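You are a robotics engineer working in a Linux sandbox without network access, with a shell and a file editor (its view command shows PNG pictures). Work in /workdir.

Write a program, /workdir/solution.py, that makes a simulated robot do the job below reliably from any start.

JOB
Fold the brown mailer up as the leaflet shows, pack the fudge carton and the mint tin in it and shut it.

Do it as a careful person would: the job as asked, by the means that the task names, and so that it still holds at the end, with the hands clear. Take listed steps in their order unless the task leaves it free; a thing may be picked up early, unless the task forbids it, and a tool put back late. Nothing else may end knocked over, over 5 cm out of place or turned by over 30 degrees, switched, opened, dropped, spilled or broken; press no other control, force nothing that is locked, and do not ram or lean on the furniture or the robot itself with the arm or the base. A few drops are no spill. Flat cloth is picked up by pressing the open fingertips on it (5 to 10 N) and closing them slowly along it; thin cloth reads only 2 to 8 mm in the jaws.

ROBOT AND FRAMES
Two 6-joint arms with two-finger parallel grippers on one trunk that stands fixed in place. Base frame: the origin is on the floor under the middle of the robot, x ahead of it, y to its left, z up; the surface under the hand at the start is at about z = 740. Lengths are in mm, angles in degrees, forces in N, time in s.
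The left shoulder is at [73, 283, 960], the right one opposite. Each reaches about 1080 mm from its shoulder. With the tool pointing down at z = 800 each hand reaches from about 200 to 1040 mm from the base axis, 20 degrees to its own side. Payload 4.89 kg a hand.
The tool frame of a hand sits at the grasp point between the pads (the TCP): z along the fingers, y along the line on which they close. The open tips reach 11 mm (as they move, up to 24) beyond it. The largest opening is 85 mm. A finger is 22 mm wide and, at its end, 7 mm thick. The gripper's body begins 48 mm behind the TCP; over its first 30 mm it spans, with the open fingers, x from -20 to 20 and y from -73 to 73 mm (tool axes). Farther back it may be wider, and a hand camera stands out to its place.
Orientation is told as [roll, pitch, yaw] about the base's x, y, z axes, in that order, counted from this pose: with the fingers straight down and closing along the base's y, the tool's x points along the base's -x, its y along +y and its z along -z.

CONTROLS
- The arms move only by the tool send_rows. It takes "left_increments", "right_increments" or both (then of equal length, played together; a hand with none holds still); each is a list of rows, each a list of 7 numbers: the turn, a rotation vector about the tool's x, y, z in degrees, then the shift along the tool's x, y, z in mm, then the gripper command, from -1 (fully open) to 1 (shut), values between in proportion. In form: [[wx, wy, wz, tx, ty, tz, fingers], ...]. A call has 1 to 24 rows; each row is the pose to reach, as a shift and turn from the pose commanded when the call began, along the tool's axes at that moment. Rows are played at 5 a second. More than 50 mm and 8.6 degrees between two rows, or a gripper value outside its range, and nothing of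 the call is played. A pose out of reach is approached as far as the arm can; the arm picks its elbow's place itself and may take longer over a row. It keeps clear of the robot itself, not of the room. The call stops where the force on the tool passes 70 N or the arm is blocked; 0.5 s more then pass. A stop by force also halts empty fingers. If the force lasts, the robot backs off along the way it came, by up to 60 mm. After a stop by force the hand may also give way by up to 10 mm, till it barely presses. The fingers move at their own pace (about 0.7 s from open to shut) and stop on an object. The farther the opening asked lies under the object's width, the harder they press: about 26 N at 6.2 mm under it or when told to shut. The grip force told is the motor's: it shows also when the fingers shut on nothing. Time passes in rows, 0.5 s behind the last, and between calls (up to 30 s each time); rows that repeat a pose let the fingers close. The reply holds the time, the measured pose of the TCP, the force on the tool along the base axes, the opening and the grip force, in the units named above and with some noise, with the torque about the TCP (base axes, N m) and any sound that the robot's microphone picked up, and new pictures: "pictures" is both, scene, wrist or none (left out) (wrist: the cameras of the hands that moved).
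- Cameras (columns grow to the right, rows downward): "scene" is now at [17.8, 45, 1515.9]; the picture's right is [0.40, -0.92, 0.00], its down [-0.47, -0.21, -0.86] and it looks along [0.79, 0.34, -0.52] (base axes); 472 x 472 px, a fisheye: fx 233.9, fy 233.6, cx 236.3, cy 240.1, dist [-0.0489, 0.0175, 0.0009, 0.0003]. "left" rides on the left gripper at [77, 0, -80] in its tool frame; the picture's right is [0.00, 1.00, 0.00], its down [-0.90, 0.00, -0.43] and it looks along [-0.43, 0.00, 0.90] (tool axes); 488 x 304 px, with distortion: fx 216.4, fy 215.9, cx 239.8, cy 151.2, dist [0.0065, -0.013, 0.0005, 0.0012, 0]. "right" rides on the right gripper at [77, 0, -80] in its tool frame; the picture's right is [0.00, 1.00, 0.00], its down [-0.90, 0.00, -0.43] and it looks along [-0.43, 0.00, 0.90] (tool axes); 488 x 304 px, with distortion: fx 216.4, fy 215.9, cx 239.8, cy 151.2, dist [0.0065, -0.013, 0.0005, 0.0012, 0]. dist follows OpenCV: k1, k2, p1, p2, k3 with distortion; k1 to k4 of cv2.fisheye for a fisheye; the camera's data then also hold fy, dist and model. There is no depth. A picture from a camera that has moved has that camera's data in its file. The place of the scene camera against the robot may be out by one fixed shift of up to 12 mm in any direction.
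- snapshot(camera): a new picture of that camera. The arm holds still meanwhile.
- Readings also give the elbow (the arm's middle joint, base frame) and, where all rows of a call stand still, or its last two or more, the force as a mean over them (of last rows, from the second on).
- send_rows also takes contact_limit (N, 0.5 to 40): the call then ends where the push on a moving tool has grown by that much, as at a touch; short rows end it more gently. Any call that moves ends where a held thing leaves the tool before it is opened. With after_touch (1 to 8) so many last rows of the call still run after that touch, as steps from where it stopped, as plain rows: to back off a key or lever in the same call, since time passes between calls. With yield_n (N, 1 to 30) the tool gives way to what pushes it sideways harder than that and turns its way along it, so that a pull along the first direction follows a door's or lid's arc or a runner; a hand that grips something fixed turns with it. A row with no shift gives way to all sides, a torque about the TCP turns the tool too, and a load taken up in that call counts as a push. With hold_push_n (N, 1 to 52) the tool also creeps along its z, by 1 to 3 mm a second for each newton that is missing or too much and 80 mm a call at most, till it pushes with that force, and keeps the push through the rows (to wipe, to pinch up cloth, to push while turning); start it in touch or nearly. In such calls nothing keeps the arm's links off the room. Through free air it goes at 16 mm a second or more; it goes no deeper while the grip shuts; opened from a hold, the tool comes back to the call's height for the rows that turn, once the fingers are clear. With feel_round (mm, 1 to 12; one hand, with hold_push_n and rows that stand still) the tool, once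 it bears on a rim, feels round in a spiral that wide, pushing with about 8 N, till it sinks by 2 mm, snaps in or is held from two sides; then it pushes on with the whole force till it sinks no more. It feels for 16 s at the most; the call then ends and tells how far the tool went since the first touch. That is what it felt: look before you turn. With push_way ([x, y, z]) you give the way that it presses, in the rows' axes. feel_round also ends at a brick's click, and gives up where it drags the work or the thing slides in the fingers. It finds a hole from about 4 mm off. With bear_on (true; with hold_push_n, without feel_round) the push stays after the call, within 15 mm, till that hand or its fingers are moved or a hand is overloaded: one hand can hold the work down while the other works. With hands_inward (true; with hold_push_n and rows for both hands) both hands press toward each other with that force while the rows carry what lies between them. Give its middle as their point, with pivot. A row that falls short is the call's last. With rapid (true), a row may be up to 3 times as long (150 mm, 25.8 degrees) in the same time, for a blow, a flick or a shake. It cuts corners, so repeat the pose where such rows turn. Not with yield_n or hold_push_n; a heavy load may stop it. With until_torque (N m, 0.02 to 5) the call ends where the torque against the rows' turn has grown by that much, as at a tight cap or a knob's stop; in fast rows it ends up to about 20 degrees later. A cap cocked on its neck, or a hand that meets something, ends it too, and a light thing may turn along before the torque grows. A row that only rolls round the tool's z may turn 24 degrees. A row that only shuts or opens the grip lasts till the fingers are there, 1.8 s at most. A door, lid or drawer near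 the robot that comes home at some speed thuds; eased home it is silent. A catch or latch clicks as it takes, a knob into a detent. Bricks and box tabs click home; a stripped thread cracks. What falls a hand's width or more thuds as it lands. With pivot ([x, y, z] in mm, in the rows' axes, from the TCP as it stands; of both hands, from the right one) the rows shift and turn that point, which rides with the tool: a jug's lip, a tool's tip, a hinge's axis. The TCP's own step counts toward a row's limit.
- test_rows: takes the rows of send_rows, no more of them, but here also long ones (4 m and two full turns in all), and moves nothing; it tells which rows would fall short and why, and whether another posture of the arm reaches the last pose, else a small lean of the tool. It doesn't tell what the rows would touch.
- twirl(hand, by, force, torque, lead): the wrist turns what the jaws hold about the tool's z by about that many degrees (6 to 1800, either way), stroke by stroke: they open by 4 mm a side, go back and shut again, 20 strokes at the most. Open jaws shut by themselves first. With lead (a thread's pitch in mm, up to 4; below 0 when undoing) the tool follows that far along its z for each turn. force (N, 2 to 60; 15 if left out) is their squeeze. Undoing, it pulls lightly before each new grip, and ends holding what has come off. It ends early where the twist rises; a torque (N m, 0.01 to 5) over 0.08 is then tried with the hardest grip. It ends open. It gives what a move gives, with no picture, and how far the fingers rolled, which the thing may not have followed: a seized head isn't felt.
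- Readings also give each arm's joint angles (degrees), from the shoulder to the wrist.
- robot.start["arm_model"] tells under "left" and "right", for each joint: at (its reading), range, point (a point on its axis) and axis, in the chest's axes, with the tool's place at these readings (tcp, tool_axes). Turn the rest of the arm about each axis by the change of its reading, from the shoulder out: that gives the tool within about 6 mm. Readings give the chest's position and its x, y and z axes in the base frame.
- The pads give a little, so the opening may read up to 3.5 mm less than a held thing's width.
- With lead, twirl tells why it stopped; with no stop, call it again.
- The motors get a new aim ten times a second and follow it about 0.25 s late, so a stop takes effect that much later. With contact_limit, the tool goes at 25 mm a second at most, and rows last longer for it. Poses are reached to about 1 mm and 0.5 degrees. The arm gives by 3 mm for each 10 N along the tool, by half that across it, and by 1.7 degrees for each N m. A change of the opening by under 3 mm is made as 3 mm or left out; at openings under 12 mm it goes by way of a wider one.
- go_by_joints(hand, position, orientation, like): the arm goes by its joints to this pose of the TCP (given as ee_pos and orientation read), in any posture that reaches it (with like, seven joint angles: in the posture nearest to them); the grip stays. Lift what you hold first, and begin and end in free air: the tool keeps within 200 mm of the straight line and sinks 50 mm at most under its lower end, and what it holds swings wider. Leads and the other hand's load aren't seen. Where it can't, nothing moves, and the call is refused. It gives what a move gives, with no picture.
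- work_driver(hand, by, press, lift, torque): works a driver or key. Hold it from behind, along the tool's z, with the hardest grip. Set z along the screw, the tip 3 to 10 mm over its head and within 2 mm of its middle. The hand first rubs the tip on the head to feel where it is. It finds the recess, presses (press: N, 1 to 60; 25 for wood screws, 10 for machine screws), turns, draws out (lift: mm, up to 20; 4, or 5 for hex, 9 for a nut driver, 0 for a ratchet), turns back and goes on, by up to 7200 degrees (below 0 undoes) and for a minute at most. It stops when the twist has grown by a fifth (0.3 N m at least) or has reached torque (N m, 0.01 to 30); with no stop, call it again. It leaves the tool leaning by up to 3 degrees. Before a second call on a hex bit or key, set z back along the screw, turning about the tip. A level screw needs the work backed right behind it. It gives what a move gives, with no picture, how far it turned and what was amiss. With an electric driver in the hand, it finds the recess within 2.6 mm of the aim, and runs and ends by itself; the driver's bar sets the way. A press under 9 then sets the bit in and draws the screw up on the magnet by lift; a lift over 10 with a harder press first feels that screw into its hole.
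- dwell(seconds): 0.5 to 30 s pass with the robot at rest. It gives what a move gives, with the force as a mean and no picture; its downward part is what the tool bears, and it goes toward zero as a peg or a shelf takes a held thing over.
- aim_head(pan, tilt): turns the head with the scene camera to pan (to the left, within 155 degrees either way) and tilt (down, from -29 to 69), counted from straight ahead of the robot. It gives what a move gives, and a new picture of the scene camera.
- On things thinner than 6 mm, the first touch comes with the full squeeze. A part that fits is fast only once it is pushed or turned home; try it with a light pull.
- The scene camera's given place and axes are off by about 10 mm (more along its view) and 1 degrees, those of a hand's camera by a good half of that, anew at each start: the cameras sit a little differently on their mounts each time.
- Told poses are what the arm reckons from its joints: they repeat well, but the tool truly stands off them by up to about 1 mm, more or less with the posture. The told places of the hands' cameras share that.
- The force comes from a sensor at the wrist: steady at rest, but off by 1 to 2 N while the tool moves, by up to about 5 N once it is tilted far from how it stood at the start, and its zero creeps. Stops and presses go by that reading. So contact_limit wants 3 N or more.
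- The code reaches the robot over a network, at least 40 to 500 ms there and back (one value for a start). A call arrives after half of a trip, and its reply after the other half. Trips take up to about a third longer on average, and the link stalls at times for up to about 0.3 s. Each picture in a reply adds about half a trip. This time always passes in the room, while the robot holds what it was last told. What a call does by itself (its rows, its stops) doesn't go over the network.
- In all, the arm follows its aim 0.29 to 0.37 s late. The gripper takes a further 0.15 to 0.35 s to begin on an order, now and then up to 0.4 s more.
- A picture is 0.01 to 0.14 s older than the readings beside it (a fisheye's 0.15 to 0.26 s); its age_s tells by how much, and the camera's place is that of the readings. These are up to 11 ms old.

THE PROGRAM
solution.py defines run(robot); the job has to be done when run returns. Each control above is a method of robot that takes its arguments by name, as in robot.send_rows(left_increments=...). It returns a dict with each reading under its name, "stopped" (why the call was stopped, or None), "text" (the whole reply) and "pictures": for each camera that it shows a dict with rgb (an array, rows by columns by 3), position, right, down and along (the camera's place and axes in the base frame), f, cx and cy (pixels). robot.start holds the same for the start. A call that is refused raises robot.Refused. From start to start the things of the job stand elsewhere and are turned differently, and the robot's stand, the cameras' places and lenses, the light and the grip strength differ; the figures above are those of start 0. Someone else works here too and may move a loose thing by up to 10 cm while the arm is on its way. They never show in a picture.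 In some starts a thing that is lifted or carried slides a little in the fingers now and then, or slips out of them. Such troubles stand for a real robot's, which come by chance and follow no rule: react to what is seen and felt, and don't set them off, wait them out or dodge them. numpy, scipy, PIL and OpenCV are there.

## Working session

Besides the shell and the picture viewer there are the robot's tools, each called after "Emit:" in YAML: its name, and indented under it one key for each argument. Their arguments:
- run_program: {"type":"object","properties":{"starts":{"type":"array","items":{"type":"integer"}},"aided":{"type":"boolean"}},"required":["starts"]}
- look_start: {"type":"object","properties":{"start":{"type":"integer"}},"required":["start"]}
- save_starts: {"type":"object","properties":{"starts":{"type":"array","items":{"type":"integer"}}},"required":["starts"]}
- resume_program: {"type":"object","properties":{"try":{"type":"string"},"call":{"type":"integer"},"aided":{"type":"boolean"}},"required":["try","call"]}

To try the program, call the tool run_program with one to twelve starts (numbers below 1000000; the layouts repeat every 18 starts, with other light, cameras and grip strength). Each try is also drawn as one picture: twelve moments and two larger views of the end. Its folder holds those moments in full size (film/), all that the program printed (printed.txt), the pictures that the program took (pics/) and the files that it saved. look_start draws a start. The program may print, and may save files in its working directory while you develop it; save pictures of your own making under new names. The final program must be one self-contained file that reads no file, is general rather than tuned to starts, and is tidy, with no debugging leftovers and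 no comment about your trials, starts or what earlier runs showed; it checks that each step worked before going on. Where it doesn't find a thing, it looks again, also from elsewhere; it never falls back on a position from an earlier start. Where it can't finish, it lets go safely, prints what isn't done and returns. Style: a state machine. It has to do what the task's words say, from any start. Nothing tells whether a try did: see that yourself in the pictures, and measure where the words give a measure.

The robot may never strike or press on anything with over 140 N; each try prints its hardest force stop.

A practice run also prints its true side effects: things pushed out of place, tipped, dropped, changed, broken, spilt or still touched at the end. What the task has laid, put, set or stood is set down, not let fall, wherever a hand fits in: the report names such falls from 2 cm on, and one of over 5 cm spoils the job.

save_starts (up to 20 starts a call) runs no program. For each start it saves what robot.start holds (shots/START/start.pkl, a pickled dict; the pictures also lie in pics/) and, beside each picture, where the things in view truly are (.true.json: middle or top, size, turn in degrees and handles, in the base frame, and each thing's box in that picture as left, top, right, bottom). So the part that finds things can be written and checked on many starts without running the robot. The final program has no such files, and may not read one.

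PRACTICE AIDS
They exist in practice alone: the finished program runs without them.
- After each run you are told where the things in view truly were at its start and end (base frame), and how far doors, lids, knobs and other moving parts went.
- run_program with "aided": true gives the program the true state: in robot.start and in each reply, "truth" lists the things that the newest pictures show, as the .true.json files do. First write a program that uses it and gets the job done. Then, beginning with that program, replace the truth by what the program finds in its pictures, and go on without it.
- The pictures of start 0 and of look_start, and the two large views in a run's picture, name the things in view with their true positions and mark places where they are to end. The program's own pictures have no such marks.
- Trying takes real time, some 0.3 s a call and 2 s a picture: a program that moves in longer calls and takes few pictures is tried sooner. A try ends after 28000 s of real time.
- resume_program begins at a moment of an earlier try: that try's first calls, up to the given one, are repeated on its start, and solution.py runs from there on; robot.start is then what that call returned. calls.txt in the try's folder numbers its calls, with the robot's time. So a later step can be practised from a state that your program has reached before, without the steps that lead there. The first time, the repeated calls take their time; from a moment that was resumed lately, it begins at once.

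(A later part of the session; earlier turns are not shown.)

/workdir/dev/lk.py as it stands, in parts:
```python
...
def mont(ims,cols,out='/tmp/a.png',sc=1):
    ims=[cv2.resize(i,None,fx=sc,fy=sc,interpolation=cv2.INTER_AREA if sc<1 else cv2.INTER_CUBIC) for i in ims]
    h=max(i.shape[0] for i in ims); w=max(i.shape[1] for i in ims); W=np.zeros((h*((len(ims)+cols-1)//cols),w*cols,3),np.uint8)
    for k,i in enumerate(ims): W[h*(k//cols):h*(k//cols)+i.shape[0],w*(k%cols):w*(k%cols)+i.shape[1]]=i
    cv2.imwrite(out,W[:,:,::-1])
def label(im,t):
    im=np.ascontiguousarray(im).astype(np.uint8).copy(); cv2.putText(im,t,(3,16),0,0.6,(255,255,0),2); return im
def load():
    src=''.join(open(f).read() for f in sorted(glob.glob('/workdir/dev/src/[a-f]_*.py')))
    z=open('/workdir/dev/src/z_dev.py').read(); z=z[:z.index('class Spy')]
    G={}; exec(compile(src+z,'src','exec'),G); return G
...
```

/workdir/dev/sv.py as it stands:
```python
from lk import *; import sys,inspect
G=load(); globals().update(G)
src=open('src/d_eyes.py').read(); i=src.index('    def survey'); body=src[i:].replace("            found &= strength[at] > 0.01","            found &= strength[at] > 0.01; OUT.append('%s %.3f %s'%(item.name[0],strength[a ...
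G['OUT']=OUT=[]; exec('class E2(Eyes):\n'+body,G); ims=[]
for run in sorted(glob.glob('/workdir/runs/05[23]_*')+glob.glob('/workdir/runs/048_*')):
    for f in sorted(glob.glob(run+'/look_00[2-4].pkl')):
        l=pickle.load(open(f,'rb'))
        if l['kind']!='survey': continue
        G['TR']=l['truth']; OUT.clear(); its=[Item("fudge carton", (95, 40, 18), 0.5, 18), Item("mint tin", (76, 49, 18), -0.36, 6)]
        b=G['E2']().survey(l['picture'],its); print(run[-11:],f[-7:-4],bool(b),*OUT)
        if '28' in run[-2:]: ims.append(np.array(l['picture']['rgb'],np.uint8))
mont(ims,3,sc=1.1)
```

```bash
cd /workdir/dev; sed -n 361,700p src/f_job.py
```

```text
        self.overlook("back", "lid")
        return "outer_wall" if self.box["back"] > 75 else "straighten"

    # Pictures 4 and 5: side walls

    def outer_wall(self):
        """Tip the box to get a finger under the side, then raise the side and bend its inner wall over."""
        level, tip = front_hold(), turned(Y * -5)
        tipped = Aim(tip @ (level.tip + X * HALF_WIDTH) - X * HALF_WIDTH, tip @ level.axes)
        self.hands.move(self.frame, {self.holder: [tipped], self.worker: [Aim((270, 8, 80), pointing(180, 45, 0), SHUT)]})
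        self.work(Aim((235, 8, 12)), Aim((206, 8, 8)), STAY, step=12)
        self.hands.move(self.frame, {self.holder: [level, STAY], self.worker: [Aim((200, 8, 24))]}, step=5, turn=2)
        course = ((14, 32, 45), (22, 45, 45), (35, 56, 45), (50, 64, 42), (66, 70, 25), (82, 72, 12), (91, 90, 5))
        self.work(*(inner_push(*at) for at in course), inner_push(84, 112, 5), turn=5, step=8)
        self.wait(4)
        course = ((82, 62, 12), (66, 54, 25), (52, 46, 35))
        self.work(*(inner_push(*at) for at in course), Aim((200, 8, 110)), step=12, turn=5)
        self.work(Aim((200, 0, 170)))
        self.box.state.update(zip(self.pair("outer", "ridge", "inner"), (49, 45, 15)))
        self.overlook("back", "lid", *self.pair("outer", "ridge"))
        if self.box["outer", self.side] < 30:
            return "outer_wall"
        return self.finished("outer_wall", "inner_wall")

    def inner_wall(self):
        """Stand the outer wall up with one finger and roll the inner wall down with the other."""
        self.work(Aim((230, 0, 170)), Aim((177, 0, 146), pointing(-90, 57, 0), OPEN), Aim((147, 0, 92)), STAY)
        self.hands.settle(self.worker)
        self.work(*(rolling(54.4, 57, OPEN, outer) for outer in (36, 52, 64, 76, 84, 90)), STAY, step=8)
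        clicks = self.hands.clicks
        course = ((55, 57, 68), (55, 57, 52), (55, 40, 50), (55, 25, 50), (53, 10, 51), (43, 0, 52), (30, 0, 45),
                  (20, 0, 35), (14, 0, 26), (12, 0, 18))
        self.work(*(rolling(*at) for at in course), step=4, turn=4)
        self.work(rolling(12, 0, 9.5), STAY, Aim(gap=4), STAY, STAY, Aim(gap=14), STAY, STAY, STAY, step=2)
        self.seat_tabs(clicks)
        self.work(Aim(gap=25), STAY, STAY, STAY)
        self.work(backed(self.hands.aim(self.worker, self.frame), 100))
        parts = ("back", *self.pair("outer", "ridge", "inner", "front ear", "back ear"))
        self.box.state.update(zip(parts, (89, 90, 88, 92, 90, 90)))
        self.overlook("lid", *self.pair("outer"), otherwise=[dict(zip(parts, (80, 50, 41, 70)))])
        if self.box["outer", self.side] < 80:
            return "inner_wall"
        return self.finished("inner_wall", "let_go")

    def seat_tabs(self, clicks):
        """Press the wall's ridge down with the palm, and squeeze the wall till its tabs have clicked."""
        tilted = pointing(-90, 40, -90)
        self.work(Aim((84.8, 15, 26), pointing(-90, 20, -90)), Aim((84.8, 34, 25), tilted), step=4, turn=4)
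        self.work(Aim((84.8, 34, 1)), STAY, STAY, step=2)
        for gap in (4, 22) * 3:
            if self.hands.clicks == clicks:
                self.work(Aim(gap=gap), *[STAY] * 5)

    def let_go(self):
        self.release(self.holder, 130)
        return "pack"

    # Packing

    def find(self, item):
        """Look at an item from above with the working hand; from higher up if it is not in sight."""
        for height, camera in ((130, 180), (260, 180), (130, 180), (260, 180 + 70 * self.side), (130, 180)):
            far = np.clip((stretch(item.middle(), self.side) - 780) / 5, 0, 30)
            above = ROOM.from_base(item.middle()) + vec(-far * height / 65, 0, height)
            self.hands.move(ROOM, {self.worker: [Aim(above, pointing(camera, far, 180), OPEN), STAY]})
            if self.eyes.fit_item(*self.views(self.worker), item) and height < 200:
                return
        raise Trouble("the %s is not to be seen" % item.name)

    def draw_in(self, item, way):
        """Drag an item along the table under one fingertip."""
        pin = Aim(ROOM.from_base(item.middle()) + Z * (item.size[2] + 1), pointing(180, 30, 180), SHUT)
        self.hands.move(ROOM, {self.worker: [shifted(pin, Z * 60)]})
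        if self.press(ROOM, {self.worker: pin}, 7):
            self.hands.move(ROOM, {self.worker: [shifted(self.hands.aim(self.worker, ROOM), way), STAY]}, step=12)
            item.state.update(zip("xy", item.middle() + way))
        self.hands.move(ROOM, {self.worker: [shifted(self.hands.aim(self.worker, ROOM), Z * 60)]})

    def pick(self, item, across):
        """Grip an item across its length (0) or width (1). True if it is in the fingers."""
        hand, width = self.worker, item.size[across]
        self.find(item)
        if stretch(item.middle(), self.side) > 860:
            self.draw_in(item, -X * (stretch(item.middle(), self.side) - 760))
            return False
        yaw = item.state["yaw"] + 90 * (1 - across)
        roll, seen = EASY_ROLL[hand] + wrap(yaw - EASY_ROLL[hand], 180), item.middle()
        hover = Aim(ROOM.from_base(seen) + Z * (70 if item.foot else 45), pointing(roll + 180), min(OPEN, width + 24))
        self.hands.move(ROOM, {hand: [hover, STAY]})
        if not self.eyes.fit_item(*self.views(hand), item) or norm(item.middle() - seen) > 12:
            self.hands.move(ROOM, {hand: [shifted(hover, Z * 60)]})
            return False
        roll += wrap(item.state["yaw"] + 90 * (1 - across) - roll, 180)
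        grip = Aim(ROOM.from_base(item.middle()) + Z * (item.foot + GRIP_HEIGHT), pointing(roll + 180))
        self.hands.move(ROOM, {hand: [Aim(grip.tip * (1, 1, 0) + Z * (hover.tip[2] - 10), grip.axes), STAY]})
        self.hands.settle(hand)
        if self.hands.move(ROOM, {hand: [grip]}, touch=8):
            self.hands.move(ROOM, {hand: [Aim(gap=width + 8), STAY, Aim(gap=width - 2.5), STAY, STAY, STAY]})
            self.loaded = abs(self.hands.opening(hand) - width + 1) < 3 and self.hands.reply[hand + "_grasp_force"] > 3
        if not self.loaded:
            self.hands.move(ROOM, {hand: [Aim(gap=hover.gap), STAY, STAY, shifted(grip, Z * 100)]})
        return self.loaded

    def carry(self, item, frame, way, goal):
        """Take the held item over these waypoints and set it down with its middle at the goal."""
        hand, width = self.worker, self.hands.gap[self.worker] + 2.5
        lift = shifted(self.hands.aim(hand, frame), Z * 14)
        way = [lift, *way, shifted(goal, Z * (GRIP_HEIGHT + 12)), STAY]
        if self.hands.move(frame, {hand: way}, step=25, carrying=True):
            self.hands.settle(hand)
            self.hands.move(frame, {hand: [shifted(goal, Z * (GRIP_HEIGHT - 1))]}, touch=4, carrying=True)
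            self.hands.move(frame, {hand: [Aim(gap=min(OPEN, width + 3.5)), STAY, STAY, STAY]})
        self.loaded = False
        here = self.hands.aim(hand, frame).tip
        item.state.update(zip("xy", frame.to_base(here)))
        self.hands.move(frame, {hand: [Aim(vec(*here[:2], 130))]}, step=25)

    def in_box(self, item):
        """An item's x, y and turn in the box's frame."""
        return *self.frame.from_base(item.middle())[:2], self.side * wrap(item.state["yaw"] - self.box["yaw"], 180)

    def pack(self):
        """Set the next item down in the box, lengthwise from side to side."""
        item, across, y, *_ = self.to_pack[0]
        self.side = 1 if item.state["y"] < self.box["y"] else -1
        self.rest(self.holder)
        self.overlook("lid")
        if not self.pick(item, across):
            return "pack"
        axes = pointing(0 if across else -90)
        start = self.frame.from_base(item.middle())
        beside = [Aim((200, -20, GRIP_HEIGHT + 14), axes)] if start[0] > 200 or start[1] > HALF_DEPTH else []
        rise = Aim(vec(*(beside[0].tip if beside else start)[:2], 88))
        self.carry(item, self.frame, [*beside, rise, Aim((0, y, 88), axes)], Aim(vec(0, y, CARD), axes))
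        return "check_item"

    def check_item(self):
        """The item has to lie in the box and leave room for the next item, the wings and the flap."""
        berth = self.to_pack[0]
        item = berth.item
        self.overlook("lid")
        item.foot = CARD
        seen = self.eyes.fit_item(*self.views(self.worker), item)
        x, y, turn = self.in_box(item)
        if abs(x) > HALF_WIDTH or abs(y) > HALF_DEPTH:
            item.foot = 0
        if not (seen and item.foot):
            return "pack"
        outline = self.frame.from_base(item.slabs()[0][0])
        if np.abs(outline[:, 0]).max() > 71 or outline[:, 1].min() < berth.front:
            return "slide" if abs(turn) < 25 else "pack"
        self.to_pack.pop(0)
        self.rest(self.worker)
        if self.to_pack:
            return "pack"
        self.side = -1
        return "hold_side"

    def slide(self):
        """Slide the item to its place under two fingertips, while the other hand holds the box down."""
        def fingertips(x, y, turn):
            axes = pointing(turn - 90, np.interp(y, (-30, 30), (0, 22)), turn - 90)
            return bearing(vec(x, y - 8, CARD / 2 + item.size[2]), Z, axes)._replace(gap=44)

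        item, goal = self.to_pack[0].item, self.to_pack[0].slide_to
        first, last = fingertips(*self.in_box(item)), fingertips(0, goal, 0)
        pin = bearing(vec(-85, 0, CARD / 2 + WALL), Z, pointing(180, 40, 180))
        self.hands.move(self.frame, {self.holder: [shifted(pin, vec(-80, 0, 80)), shifted(pin, Z * 30)],
                                     self.worker: [shifted(first, vec(0, -15, 110)), shifted(first, Z * 70)]})
        self.press(self.frame, {self.holder: pin}, 12)
        if self.press(self.frame, {self.worker: first}, 7):
            self.work(shifted(last, -Z * 7 / STIFFNESS), STAY, step=5)
        here = self.hands.aim(self.worker, self.frame)
        self.work(shifted(here, Z * 15), shifted(here, vec(0, -30, 120)), step=25)
        self.hold(shifted(pin, Z * 20), shifted(pin, vec(-100, 0, 80)))
        self.rest(self.holder)
        return "check_item"

    # Pictures 6 and 7: wings, flap and lid

    def lid_slope(self):
        return self.box["back"] + self.box["lid"]

    def hold_side(self):
        """Pinch a side wall so as to hold the box for the other hand, and set the box straight."""
        self.overlook("lid")
        self.work(Aim((200, -20, 190), pointing(-90)))
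        grip = side_pinch()
        if not self.pinch(self.holder, grip, 40, 70, via=[shifted(backed(grip, 110, 40), vec(-20, 0, 20))]):
            self.release(self.holder, 90, then=[Aim((-200, -20, 190), pointing(-90))])
            return "hold_side"
        self.fixture = self.holder
        self.box.put(*self.work_place())
        self.hold(grip, STAY, step=10, turn=4)
        return "turn_wing" if self.box["wing", self.side] < 40 else "flap"

    def look_at_wing(self, angle):
        """Seen from above the box's middle, a wing stands out against the table."""
        wing, beside = ("wing", self.side), Aim((200, -35, 200), pointing(-90), OPEN)
        self.box[wing] = angle
        self.work(beside)
        self.overlook("lid", wing, otherwise=[{wing: 0}, {wing: 50}], first=Aim((90, -35, 200), pointing(-135)))
        self.work(beside)
        return self.box[wing]

    def turn_wing(self):
        """Crease a wing by a pinch."""
        self.work(Aim((200, -20, 190), pointing(-90)))
        lid, start = self.lid_slope(), self.box["wing", self.side]
        flat = wing_pinch(lid, start)
        if not self.pinch(self.worker, flat, 60, 70, via=[shifted(backed(flat, 70, 60), vec(30, -60, 60))]):
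            self.release(self.worker, 70, 60)
            return "plough_wing" if self.look_at_wing(start) > 40 else "turn_wing"
        self.work(*(wing_pinch(lid, angle) for angle in (20, 40, 60, 80, 95, 108) if angle > start), *[STAY] * 4)
        self.work(wing_pinch(lid, 84), wing_pinch(lid, 60))
        self.release(self.worker, 60, 30)
        self.box["wing", self.side] = 55
        return "plough_wing"

    def plough_wing(self):
        """Fold the wing nearly flat on the lid, so that it springs back to a right angle."""
        lid, start = self.lid_slope(), self.box["wing", self.side] - 5
        first = wing_plough(lid, start, 12)
        self.work(backed(first, 50, first.gap), STAY)
        self.hands.settle(self.worker)
        course = ((62, 12), (75, 11), (90, 10), (105, 8), (120, 4), (135, 0), (150, 0), (160, 0))
        self.work(first, *(wing_plough(lid, *at) for at in course if at[0] > start), step=5)
        self.wait(4 * self.tries["plough_wing", self.side])
        away = [wing_plough(lid, *at) for at in ((145, 1, 33), (130, 3, 38), (115, 6, 48), (100, 10, 60))]
        self.work(*away, backed(away[-1], 80), step=12)
        angle = self.look_at_wing(92)
        if angle < 88:
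            return "plough_wing" if angle > 40 else "turn_wing"
        if self.box["wing", -self.side] > 40:
            return "flap"
        self.release(self.holder, 90, then=[Aim((-200, -20, 190), pointing(-90))])
        self.rest(self.worker)
        self.side = -self.side
        return "hold_side"

    def flap(self):
        """Crease the flap by a pinch and lead the lid part of the way down."""
        def grip(lid, angle):
            return flap_pinch(lid, angle, np.interp(self.box["x"], (600, 720), (0, 35)))

        lid, start = self.lid_slope(), self.box["flap"]
        first = grip(lid, start)
        beside = Aim(backed(first, 60).tip + vec(50, -20, 10), pointing(0), 60)
        if not self.pinch(self.worker, first, 60, 60, via=[beside]):
            self.release(self.worker, 60, 60, then=[beside])
            self.overlook("lid", "flap", first=SIDE_VIEW)
            return "flap"
        course = zip(np.linspace(lid, 64, 5)[1:], np.maximum(start, (30, 60, 85, 108)))
        self.work(*(grip(*at) for at in course), *[STAY] * 4)
        self.work(*(grip(*at) for at in ((70, 85), (80, 60), (91, 54), (102, 50))), STAY)
        self.release(self.holder, 60, then=[Aim((-220, -20, 170), pointing(-135))])
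        self.work(*(grip(*at) for at in ((115, 45), (128, 37), (138, 30))), step=15)
        self.wait(3)
        self.work(grip(126, 41), grip(113, 51), step=25)
        self.release(self.worker, 76, then=[Aim((120, -90, 230), pointing(-90, 20, -90))])
        self.box.state.update(lid=113 - self.box["back"], flap=50)
        return "shut"

    def shut(self):
        """With one hand behind the box, steer the flap in behind the front wall and press the lid home."""
        self.work(SIDE_VIEW, STAY)
        if not self.eyes.fit_mailer(self.views(*HANDS), self.box, PLACE + ("lid", "flap"), [{"flap": 0}]):
            self.overlook("lid", "flap", otherwise=[{"flap": 0}], first=SIDE_VIEW)
        lid, flap = self.lid_slope(), self.box["flap"]
        if flap < 25:
            return "hold_side"
        if lid > 160 and flap < 65:
            raise Trouble("the flap stands outside the front wall")
        behind = [Aim((-180, 70, 150), pointing(135), SHUT), Aim((0, 100, 110), turned(Y * -20) @ pointing(102, 14, 90))]
        self.hold(*behind, Aim((0, 85, 48)), STAY, step=30)
        self.hands.settle(self.holder)
        self.hold(Aim((0, 66.5, 48)), STAY, step=8)
        tuck = ((lid, flap), (128, flap + 2), (136, 68), (140, 84), (143, 98), (146, 111), (152, 112), (158, 111))
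        tuck = [flap_push(slope, max(angle, flap)) for slope, angle in tuck if lid <= slope < 160]
        home = ((159, 122, 56), (162, 115, 66), (170, 105, 70), (178, 100, 70), (183, 100, 70))
        home = [lid_push(*at) for at in home if at[0] > min(lid, 175)]
        first = (tuck + home)[0]
        self.work(Aim((150, -80, 200), pointing(-45, 25, -45), first.gap), shifted(first, vec(0, -10, 40)), STAY)
        self.hands.settle(self.worker)
        self.work(*tuck, STAY, step=4)
        self.work(*home, step=4)
        self.wait(5)
        self.work(shifted(home[-1], Z * 20), Aim((150, -60, 170)), step=20)
        self.hold(Aim((0, 85, 48)), Aim((0, 100, 110)), Aim((-200, 60, 150), pointing(150)))
        self.box.state.update(lid=180 - self.box["back"], flap=90)
        ajar = [{"flap": 55}, {"lid": 65}, {"lid": 35, "flap": 55}]
        self.overlook("lid", "flap", otherwise=ajar, first=Aim((190, -20, 140), pointing(0, 30, 0), OPEN))
        if self.lid_slope() < 175 or self.box["flap"] < 65:
            return "shut"
        self.rest(*HANDS)
        return None

    # When something goes wrong

    def draw_back(self, *hands):
        """Set down what is carried, open these hands, back them off along their fingers and raise them."""
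        if self.loaded:
            here = self.hands.aim(self.worker, ROOM).tip
            self.hands.move(ROOM, {self.worker: [Aim(here * (1, 1, 0) + Z * 5)]}, touch=4, carrying=True)
            self.loaded = False
        for hand in hands:
            here = self.hands.aim(hand, ROOM)
            if here.tip[2] < 250:
                away = backed(here, 70)
                wider = Aim(gap=min(OPEN, self.hands.opening(hand) + 12))
                path = [wider, STAY, STAY, STAY, away, shifted(away, Z * max(0, 190 - away.tip[2]))]
                self.hands.move(ROOM, {hand: path}, step=20)

    def let_go_safely(self):
        try:
            self.draw_back(*HANDS)
        except (Trouble, self.robot.Refused) as trouble:
            print("The hands could not be drawn back (%s)." % trouble)


def run(robot):
    Job(robot).run()
```

```bash
cd /workdir/dev; cat lk.py; ./bd truth=False; ls /workdir/runs | tail -30; python3 sv.py
```

```text
import glob,pickle,numpy as np,cv2
def looks(run):
    return [pickle.load(open(f,'rb')) for f in sorted(glob.glob(f'/workdir/runs/{run}/look_*.pkl'))]
def mont(ims,cols,out='/tmp/a.png',sc=1):
    ims=[cv2.resize(i,None,fx=sc,fy=sc,interpolation=cv2.INTER_AREA if sc<1 else cv2.INTER_CUBIC) for i in ims]
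    h=max(i.shape[0] for i in ims); w=max(i.shape[1] for i in ims); W=np.zeros((h*((len(ims)+cols-1)//cols),w*cols,3),np.uint8)
    for k,i in enumerate(ims): W[h*(k//cols):h*(k//cols)+i.shape[0],w*(k%cols):w*(k%cols)+i.shape[1]]=i
    cv2.imwrite(out,W[:,:,::-1])
def label(im,t):
    im=np.ascontiguousarray(im).astype(np.uint8).copy(); cv2.putText(im,t,(3,16),0,0.6,(255,255,0),2); return im
def load():
    src=''.join(open(f).read() for f in sorted(glob.glob('/workdir/dev/src/[a-f]_*.py')))
    z=open('/workdir/dev/src/z_dev.py').read(); z=z[:z.index('class Spy')]
    G={}; exec(compile(src+z,'src','exec'),G); return G
def overlay(sight,t='',ev=False,sc=2):
    im=sight.view.rgb.copy()
    if ev: im=im*.6+100*np.dstack([sight.inside,0*sight.inside,sight.outside])
    im=cv2.resize(im.astype(np.uint8),None,fx=sc,fy=sc,interpolation=cv2.INTER_CUBIC)
    m=np.zeros(im.shape[:2],np.uint8)
    for s in sight.projected(): cv2.fillConvexPoly(m,cv2.convexHull(np.round(((s.reshape(-1,2)+.5)*sc-.5)*16).astype(np.int32)),1,shift=4)
    im[(m>0)&(cv2.erode(m,np.ones((3,3)))==0)]=(0,255,0)
    return label(im,t)
RUNS=['039_start0','042_start16','042_start9','042_start15','045_start2','045_start7']
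EDGE={0:512,16:612,9:412,15:612,2:562,7:462}
def eyes_for(G,run,mounts=True):
    e=G['Eyes'](); e.table=G['Table'](EDGE[int(run.split('start')[1])%18]+5,-620,620)
    if mounts: e.mounts=pickle.load(open('/workdir/dev/mounts.pkl','rb'))[run]
    return e
042_start15
042_start16
042_start2
042_start9
043_start2
044_start9
045_start2
045_start7
046_start1
046_start9
047_start1
048_start3
048_start4
048_start5
048_start6
049_start5
050_start4
051_start5
052_start18
052_start20
052_start25
052_start26
053_start28
053_start29
053_start30
053_start31
053_start32
053_start33
053_start34
053_start35
/048_start3 002 True score 0.87 f 0.094 [-4. -8.] m 0.027 [11. -3.]
/048_start4 002 True score 0.80 f 0.067 [-32.  -7.] m 0.030 [6. 3.]
/048_start5 002 True score 0.80 f 0.080 [-22. -31.] m 0.025 [-39.  17.]
/048_start6 002 True score 0.78 f 0.079 [-44. -23.] m 0.032 [-23.  -6.]
052_start18 002 True score 0.85 f 0.089 [ 3. -2.] m 0.030 [23. -4.]
052_start20 002 True score 0.73 f 0.094 [-2.  2.] m 0.031 [-6. 15.]
052_start25 002 True score 0.87 f 0.079 [-32. -12.] m 0.038 [-17.  28.]
052_start26 002 True score 0.87 f 0.087 [9. 8.] m 0.042 [13.  6.]
053_start28 002 False score 0.17 f 0.078 [-23.  -7.] m 0.000 [-63. 398.]
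053_start28 003 False score 0.16 f 0.078 [-28.  -2.] m 0.000 [-53. 408.]
053_start28 004 True score 0.79 f 0.081 [-18. -12.] m 0.032 [-3.  3.]
053_start29 002 True score 0.87 f 0.081 [-6.  8.] m 0.040 [21. 20.]
053_start30 002 True score 0.83 f 0.065 [-16.  -6.] m 0.022 [-11.  11.]
053_start31 002 True score 0.82 f 0.074 [-15. -28.] m 0.038 [0. 8.]
053_start32 002 True score 0.86 f 0.085 [ 5. -9.] m 0.032 [5. 6.]
053_start33 002 True score 0.84 f 0.094 [-8. -7.] m 0.033 [ 8. -8.]
053_start34 002 True score 0.82 f 0.087 [-39.   2.] m 0.035 [-16.  18.]
053_start35 002 True score 0.76 f 0.079 [-15. -29.] m 0.027 [ -7. -10.]
```

Emit:
save_starts:
  starts: [500,501,502,503,504,505,506,507,508,509,510,511,512,513,514,515,516,517,518,519]

```text
shots/500: start.pkl, pics/000_scene.true.json, pics/000_right.true.json, pics/000_left.true.json
shots/501: start.pkl, pics/000_scene.true.json, pics/000_right.true.json, pics/000_left.true.json
shots/502: start.pkl, pics/000_scene.true.json, pics/000_right.true.json, pics/000_left.true.json
shots/503: start.pkl, pics/000_scene.true.json, pics/000_right.true.json, pics/000_left.true.json
shots/504: start.pkl, pics/000_scene.true.json, pics/000_right.true.json, pics/000_left.true.json
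shots/505: start.pkl, pics/000_scene.true.json, pics/000_right.true.json, pics/000_left.true.json
shots/506: start.pkl, pics/000_scene.true.json, pics/000_right.true.json, pics/000_left.true.json
shots/507: start.pkl, pics/000_scene.true.json, pics/000_right.true.json, pics/000_left.true.json
shots/508: start.pkl, pics/000_scene.true.json, pics/000_right.true.json, pics/000_left.true.json
shots/509: start.pkl, pics/000_scene.true.json, pics/000_right.true.json, pics/000_left.true.json
shots/510: start.pkl, pics/000_scene.true.json, pics/000_right.true.json, pics/000_left.true.json
shots/511: start.pkl, pics/000_scene.true.json, pics/000_right.true.json, pics/000_left.true.json
shots/512: start.pkl, pics/000_scene.true.json, pics/000_right.true.json, pics/000_left.true.json
shots/513: start.pkl, pics/000_scene.true.json, pics/000_right.true.json, pics/000_left.true.json
shots/514: start.pkl, pics/000_scene.true.json, pics/000_right.true.json, pics/000_left.true.json
shots/515: start.pkl, pics/000_scene.true.json, pics/000_right.true.json, pics/000_left.true.json
shots/516: start.pkl, pics/000_scene.true.json, pics/000_right.true.json, pics/000_left.true.json
shots/517: start.pkl, pics/000_scene.true.json, pics/000_right.true.json, pics/000_left.true.json
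shots/518: start.pkl, pics/000_scene.true.json, pics/000_right.true.json, pics/000_left.true.json
shots/519: start.pkl, pics/000_scene.true.json, pics/000_right.true.json, pics/000_left.true.json
```

Emit:
save_starts:
  starts: [520,521,522,523,524,525,526,527,528,529,530,531,532,533,534,535,536,537,538,539]

```text
shots/520: start.pkl, pics/000_scene.true.json, pics/000_right.true.json, pics/000_left.true.json
shots/521: start.pkl, pics/000_scene.true.json, pics/000_right.true.json, pics/000_left.true.json
shots/522: start.pkl, pics/000_scene.true.json, pics/000_right.true.json, pics/000_left.true.json
shots/523: start.pkl, pics/000_scene.true.json, pics/000_right.true.json, pics/000_left.true.json
shots/524: start.pkl, pics/000_scene.true.json, pics/000_right.true.json, pics/000_left.true.json
shots/525: start.pkl, pics/000_scene.true.json, pics/000_right.true.json, pics/000_left.true.json
shots/526: start.pkl, pics/000_scene.true.json, pics/000_right.true.json, pics/000_left.true.json
shots/527: start.pkl, pics/000_scene.true.json, pics/000_right.true.json, pics/000_left.true.json
shots/528: start.pkl, pics/000_scene.true.json, pics/000_right.true.json, pics/000_left.true.json
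shots/529: start.pkl, pics/000_scene.true.json, pics/000_right.true.json, pics/000_left.true.json
shots/530: start.pkl, pics/000_scene.true.json, pics/000_right.true.json, pics/000_left.true.json
shots/531: start.pkl, pics/000_scene.true.json, pics/000_right.true.json, pics/000_left.true.json
shots/532: start.pkl, pics/000_scene.true.json, pics/000_right.true.json, pics/000_left.true.json
shots/533: start.pkl, pics/000_scene.true.json, pics/000_right.true.json, pics/000_left.true.json
shots/534: start.pkl, pics/000_scene.true.json, pics/000_right.true.json, pics/000_left.true.json
shots/535: start.pkl, pics/000_scene.true.json, pics/000_right.true.json, pics/000_left.true.json
shots/536: start.pkl, pics/000_scene.true.json, pics/000_right.true.json, pics/000_left.true.json
shots/537: start.pkl, pics/000_scene.true.json, pics/000_right.true.json, pics/000_left.true.json
shots/538: start.pkl, pics/000_scene.true.json, pics/000_right.true.json, pics/000_left.true.json
shots/539: start.pkl, pics/000_scene.true.json, pics/000_right.true.json, pics/000_left.true.json
```

```bash
cd /workdir/dev; cat > /tmp/m.py <<'E'
from lk import *
ims=[]
for s in range(500,540):
    st=pickle.load(open(f'/workdir/shots/{s}/start.pkl','rb')); ims.append(label(np.array(st['pictures']['scene']['rgb'])[100:420],str(s)))
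mont(ims,6,sc=0.68)
E
PYTHONPATH=. python3 /tmp/m.py; python3 -c "
import json;print(json.dumps(json.load(open('/workdir/shots/500/pics/000_scene.true.json')))[:1500])"
```

```text
{"time_s": 0.0, "things": [{"name": "brown mailer", "centre": [713.0, 16.0, 741.0], "size": [176.0, 108.0, 3.0], "yaw": -56.0, "tilt": 0, "foot_top_z": [740.0, 743.0], "box": [223, 237, 270, 268]}, {"name": "fudge carton", "centre": [850.0, 259.0, 749.0], "size": [95.0, 40.0, 18.0], "yaw": 60.0, "tilt": 0, "foot_top_z": [740.0, 758.0], "box": [186, 223, 207, 236]}, {"name": "brown mailer inside", "top": [716.0, 18.0, 743.0], "size": [132.0, 81.0], "yaw": -56.0}, {"name": "mint tin", "centre": [770.0, -246.0, 749.0], "size": [76.0, 49.0, 18.0], "yaw": -94.0, "tilt": 0, "foot_top_z": [740.0, 758.0], "box": [294, 237, 311, 248]}, {"name": "brown mailer left inner wall", "centre": [610.0, 167.0, 741.0], "handles": [[598.0, 185.0, 741.0]], "moves": "turns", "axis": [0.83, 0.56, 0.0], "pivot": [626.0, 143.0, 741.0], "now": 0.0, "shut_open": [90.0, 0.0], "box": [198, 259, 220, 281]}, {"name": "brown mailer left wall top", "centre": [628.0, 141.0, 741.0], "moves": "turns", "axis": [0.83, 0.56, 0.0], "pivot": [630.0, 138.0, 741.0], "now": 0.0, "shut_open": [90.0, 0.0]}, {"name": "brown mailer left back ear", "centre": [720.0, 152.0, 741.0], "handles": [[706.0, 165.0, 741.0]], "moves": "turns", "axis": [0.83, 0.56, 0.0], "pivot": [735.0, 134.0, 741.0], "now": 0.0, "shut_open": [90.0, 0.0], "box": [208, 244, 223, 256]}, {"name": "brown mailer left lid wing", "centre": [795.0, 191.0, 741.0], "handles": [[792.0, 214.0, 741.0]], "moves": "turns", "axis": [0.83, 0.56, 0.0], "pivot": [805.0,Traceback (most recent call last):
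  File "/tmp/m.py", line 1, in <module>
    from lk import *
  File "/workdir/dev/lk.py", line 1, in <module>
    import glob,pickle,numpy as np,cv2
ModuleNotFoundError: No module named 'cv2'
```

View /tmp/a.png

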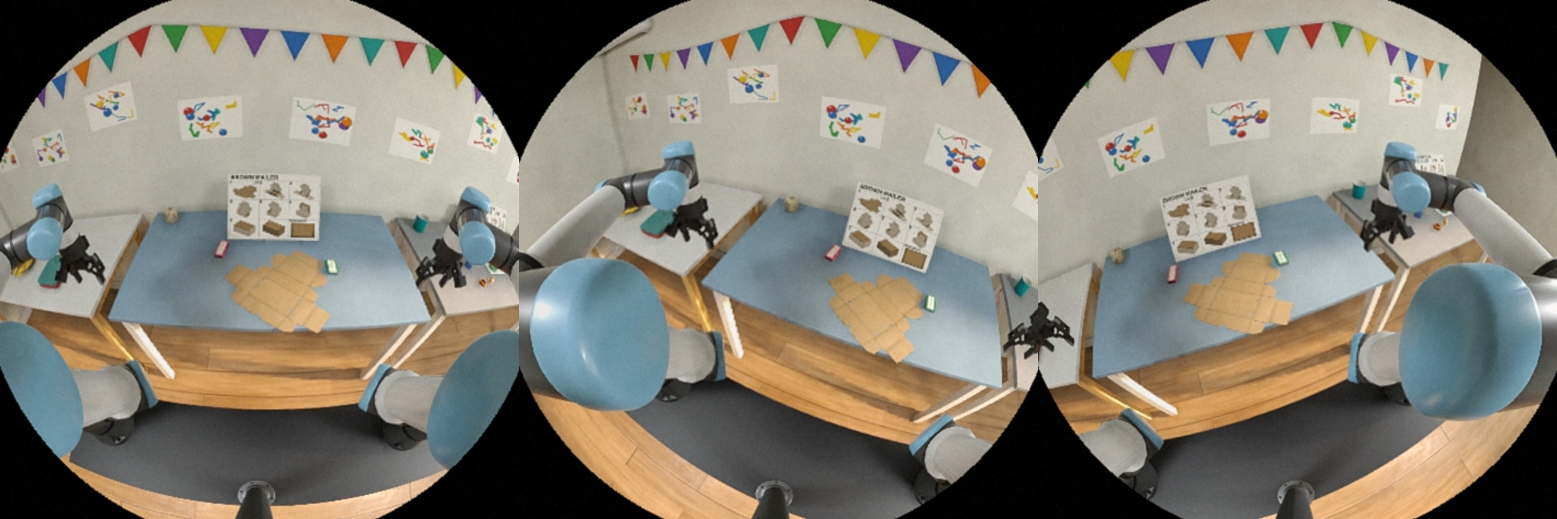

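```bash
cd /workdir/dev; PYTHONPATH=.:$PYTHONPATH python3 /tmp/m.py
```

```text
(no output)
```

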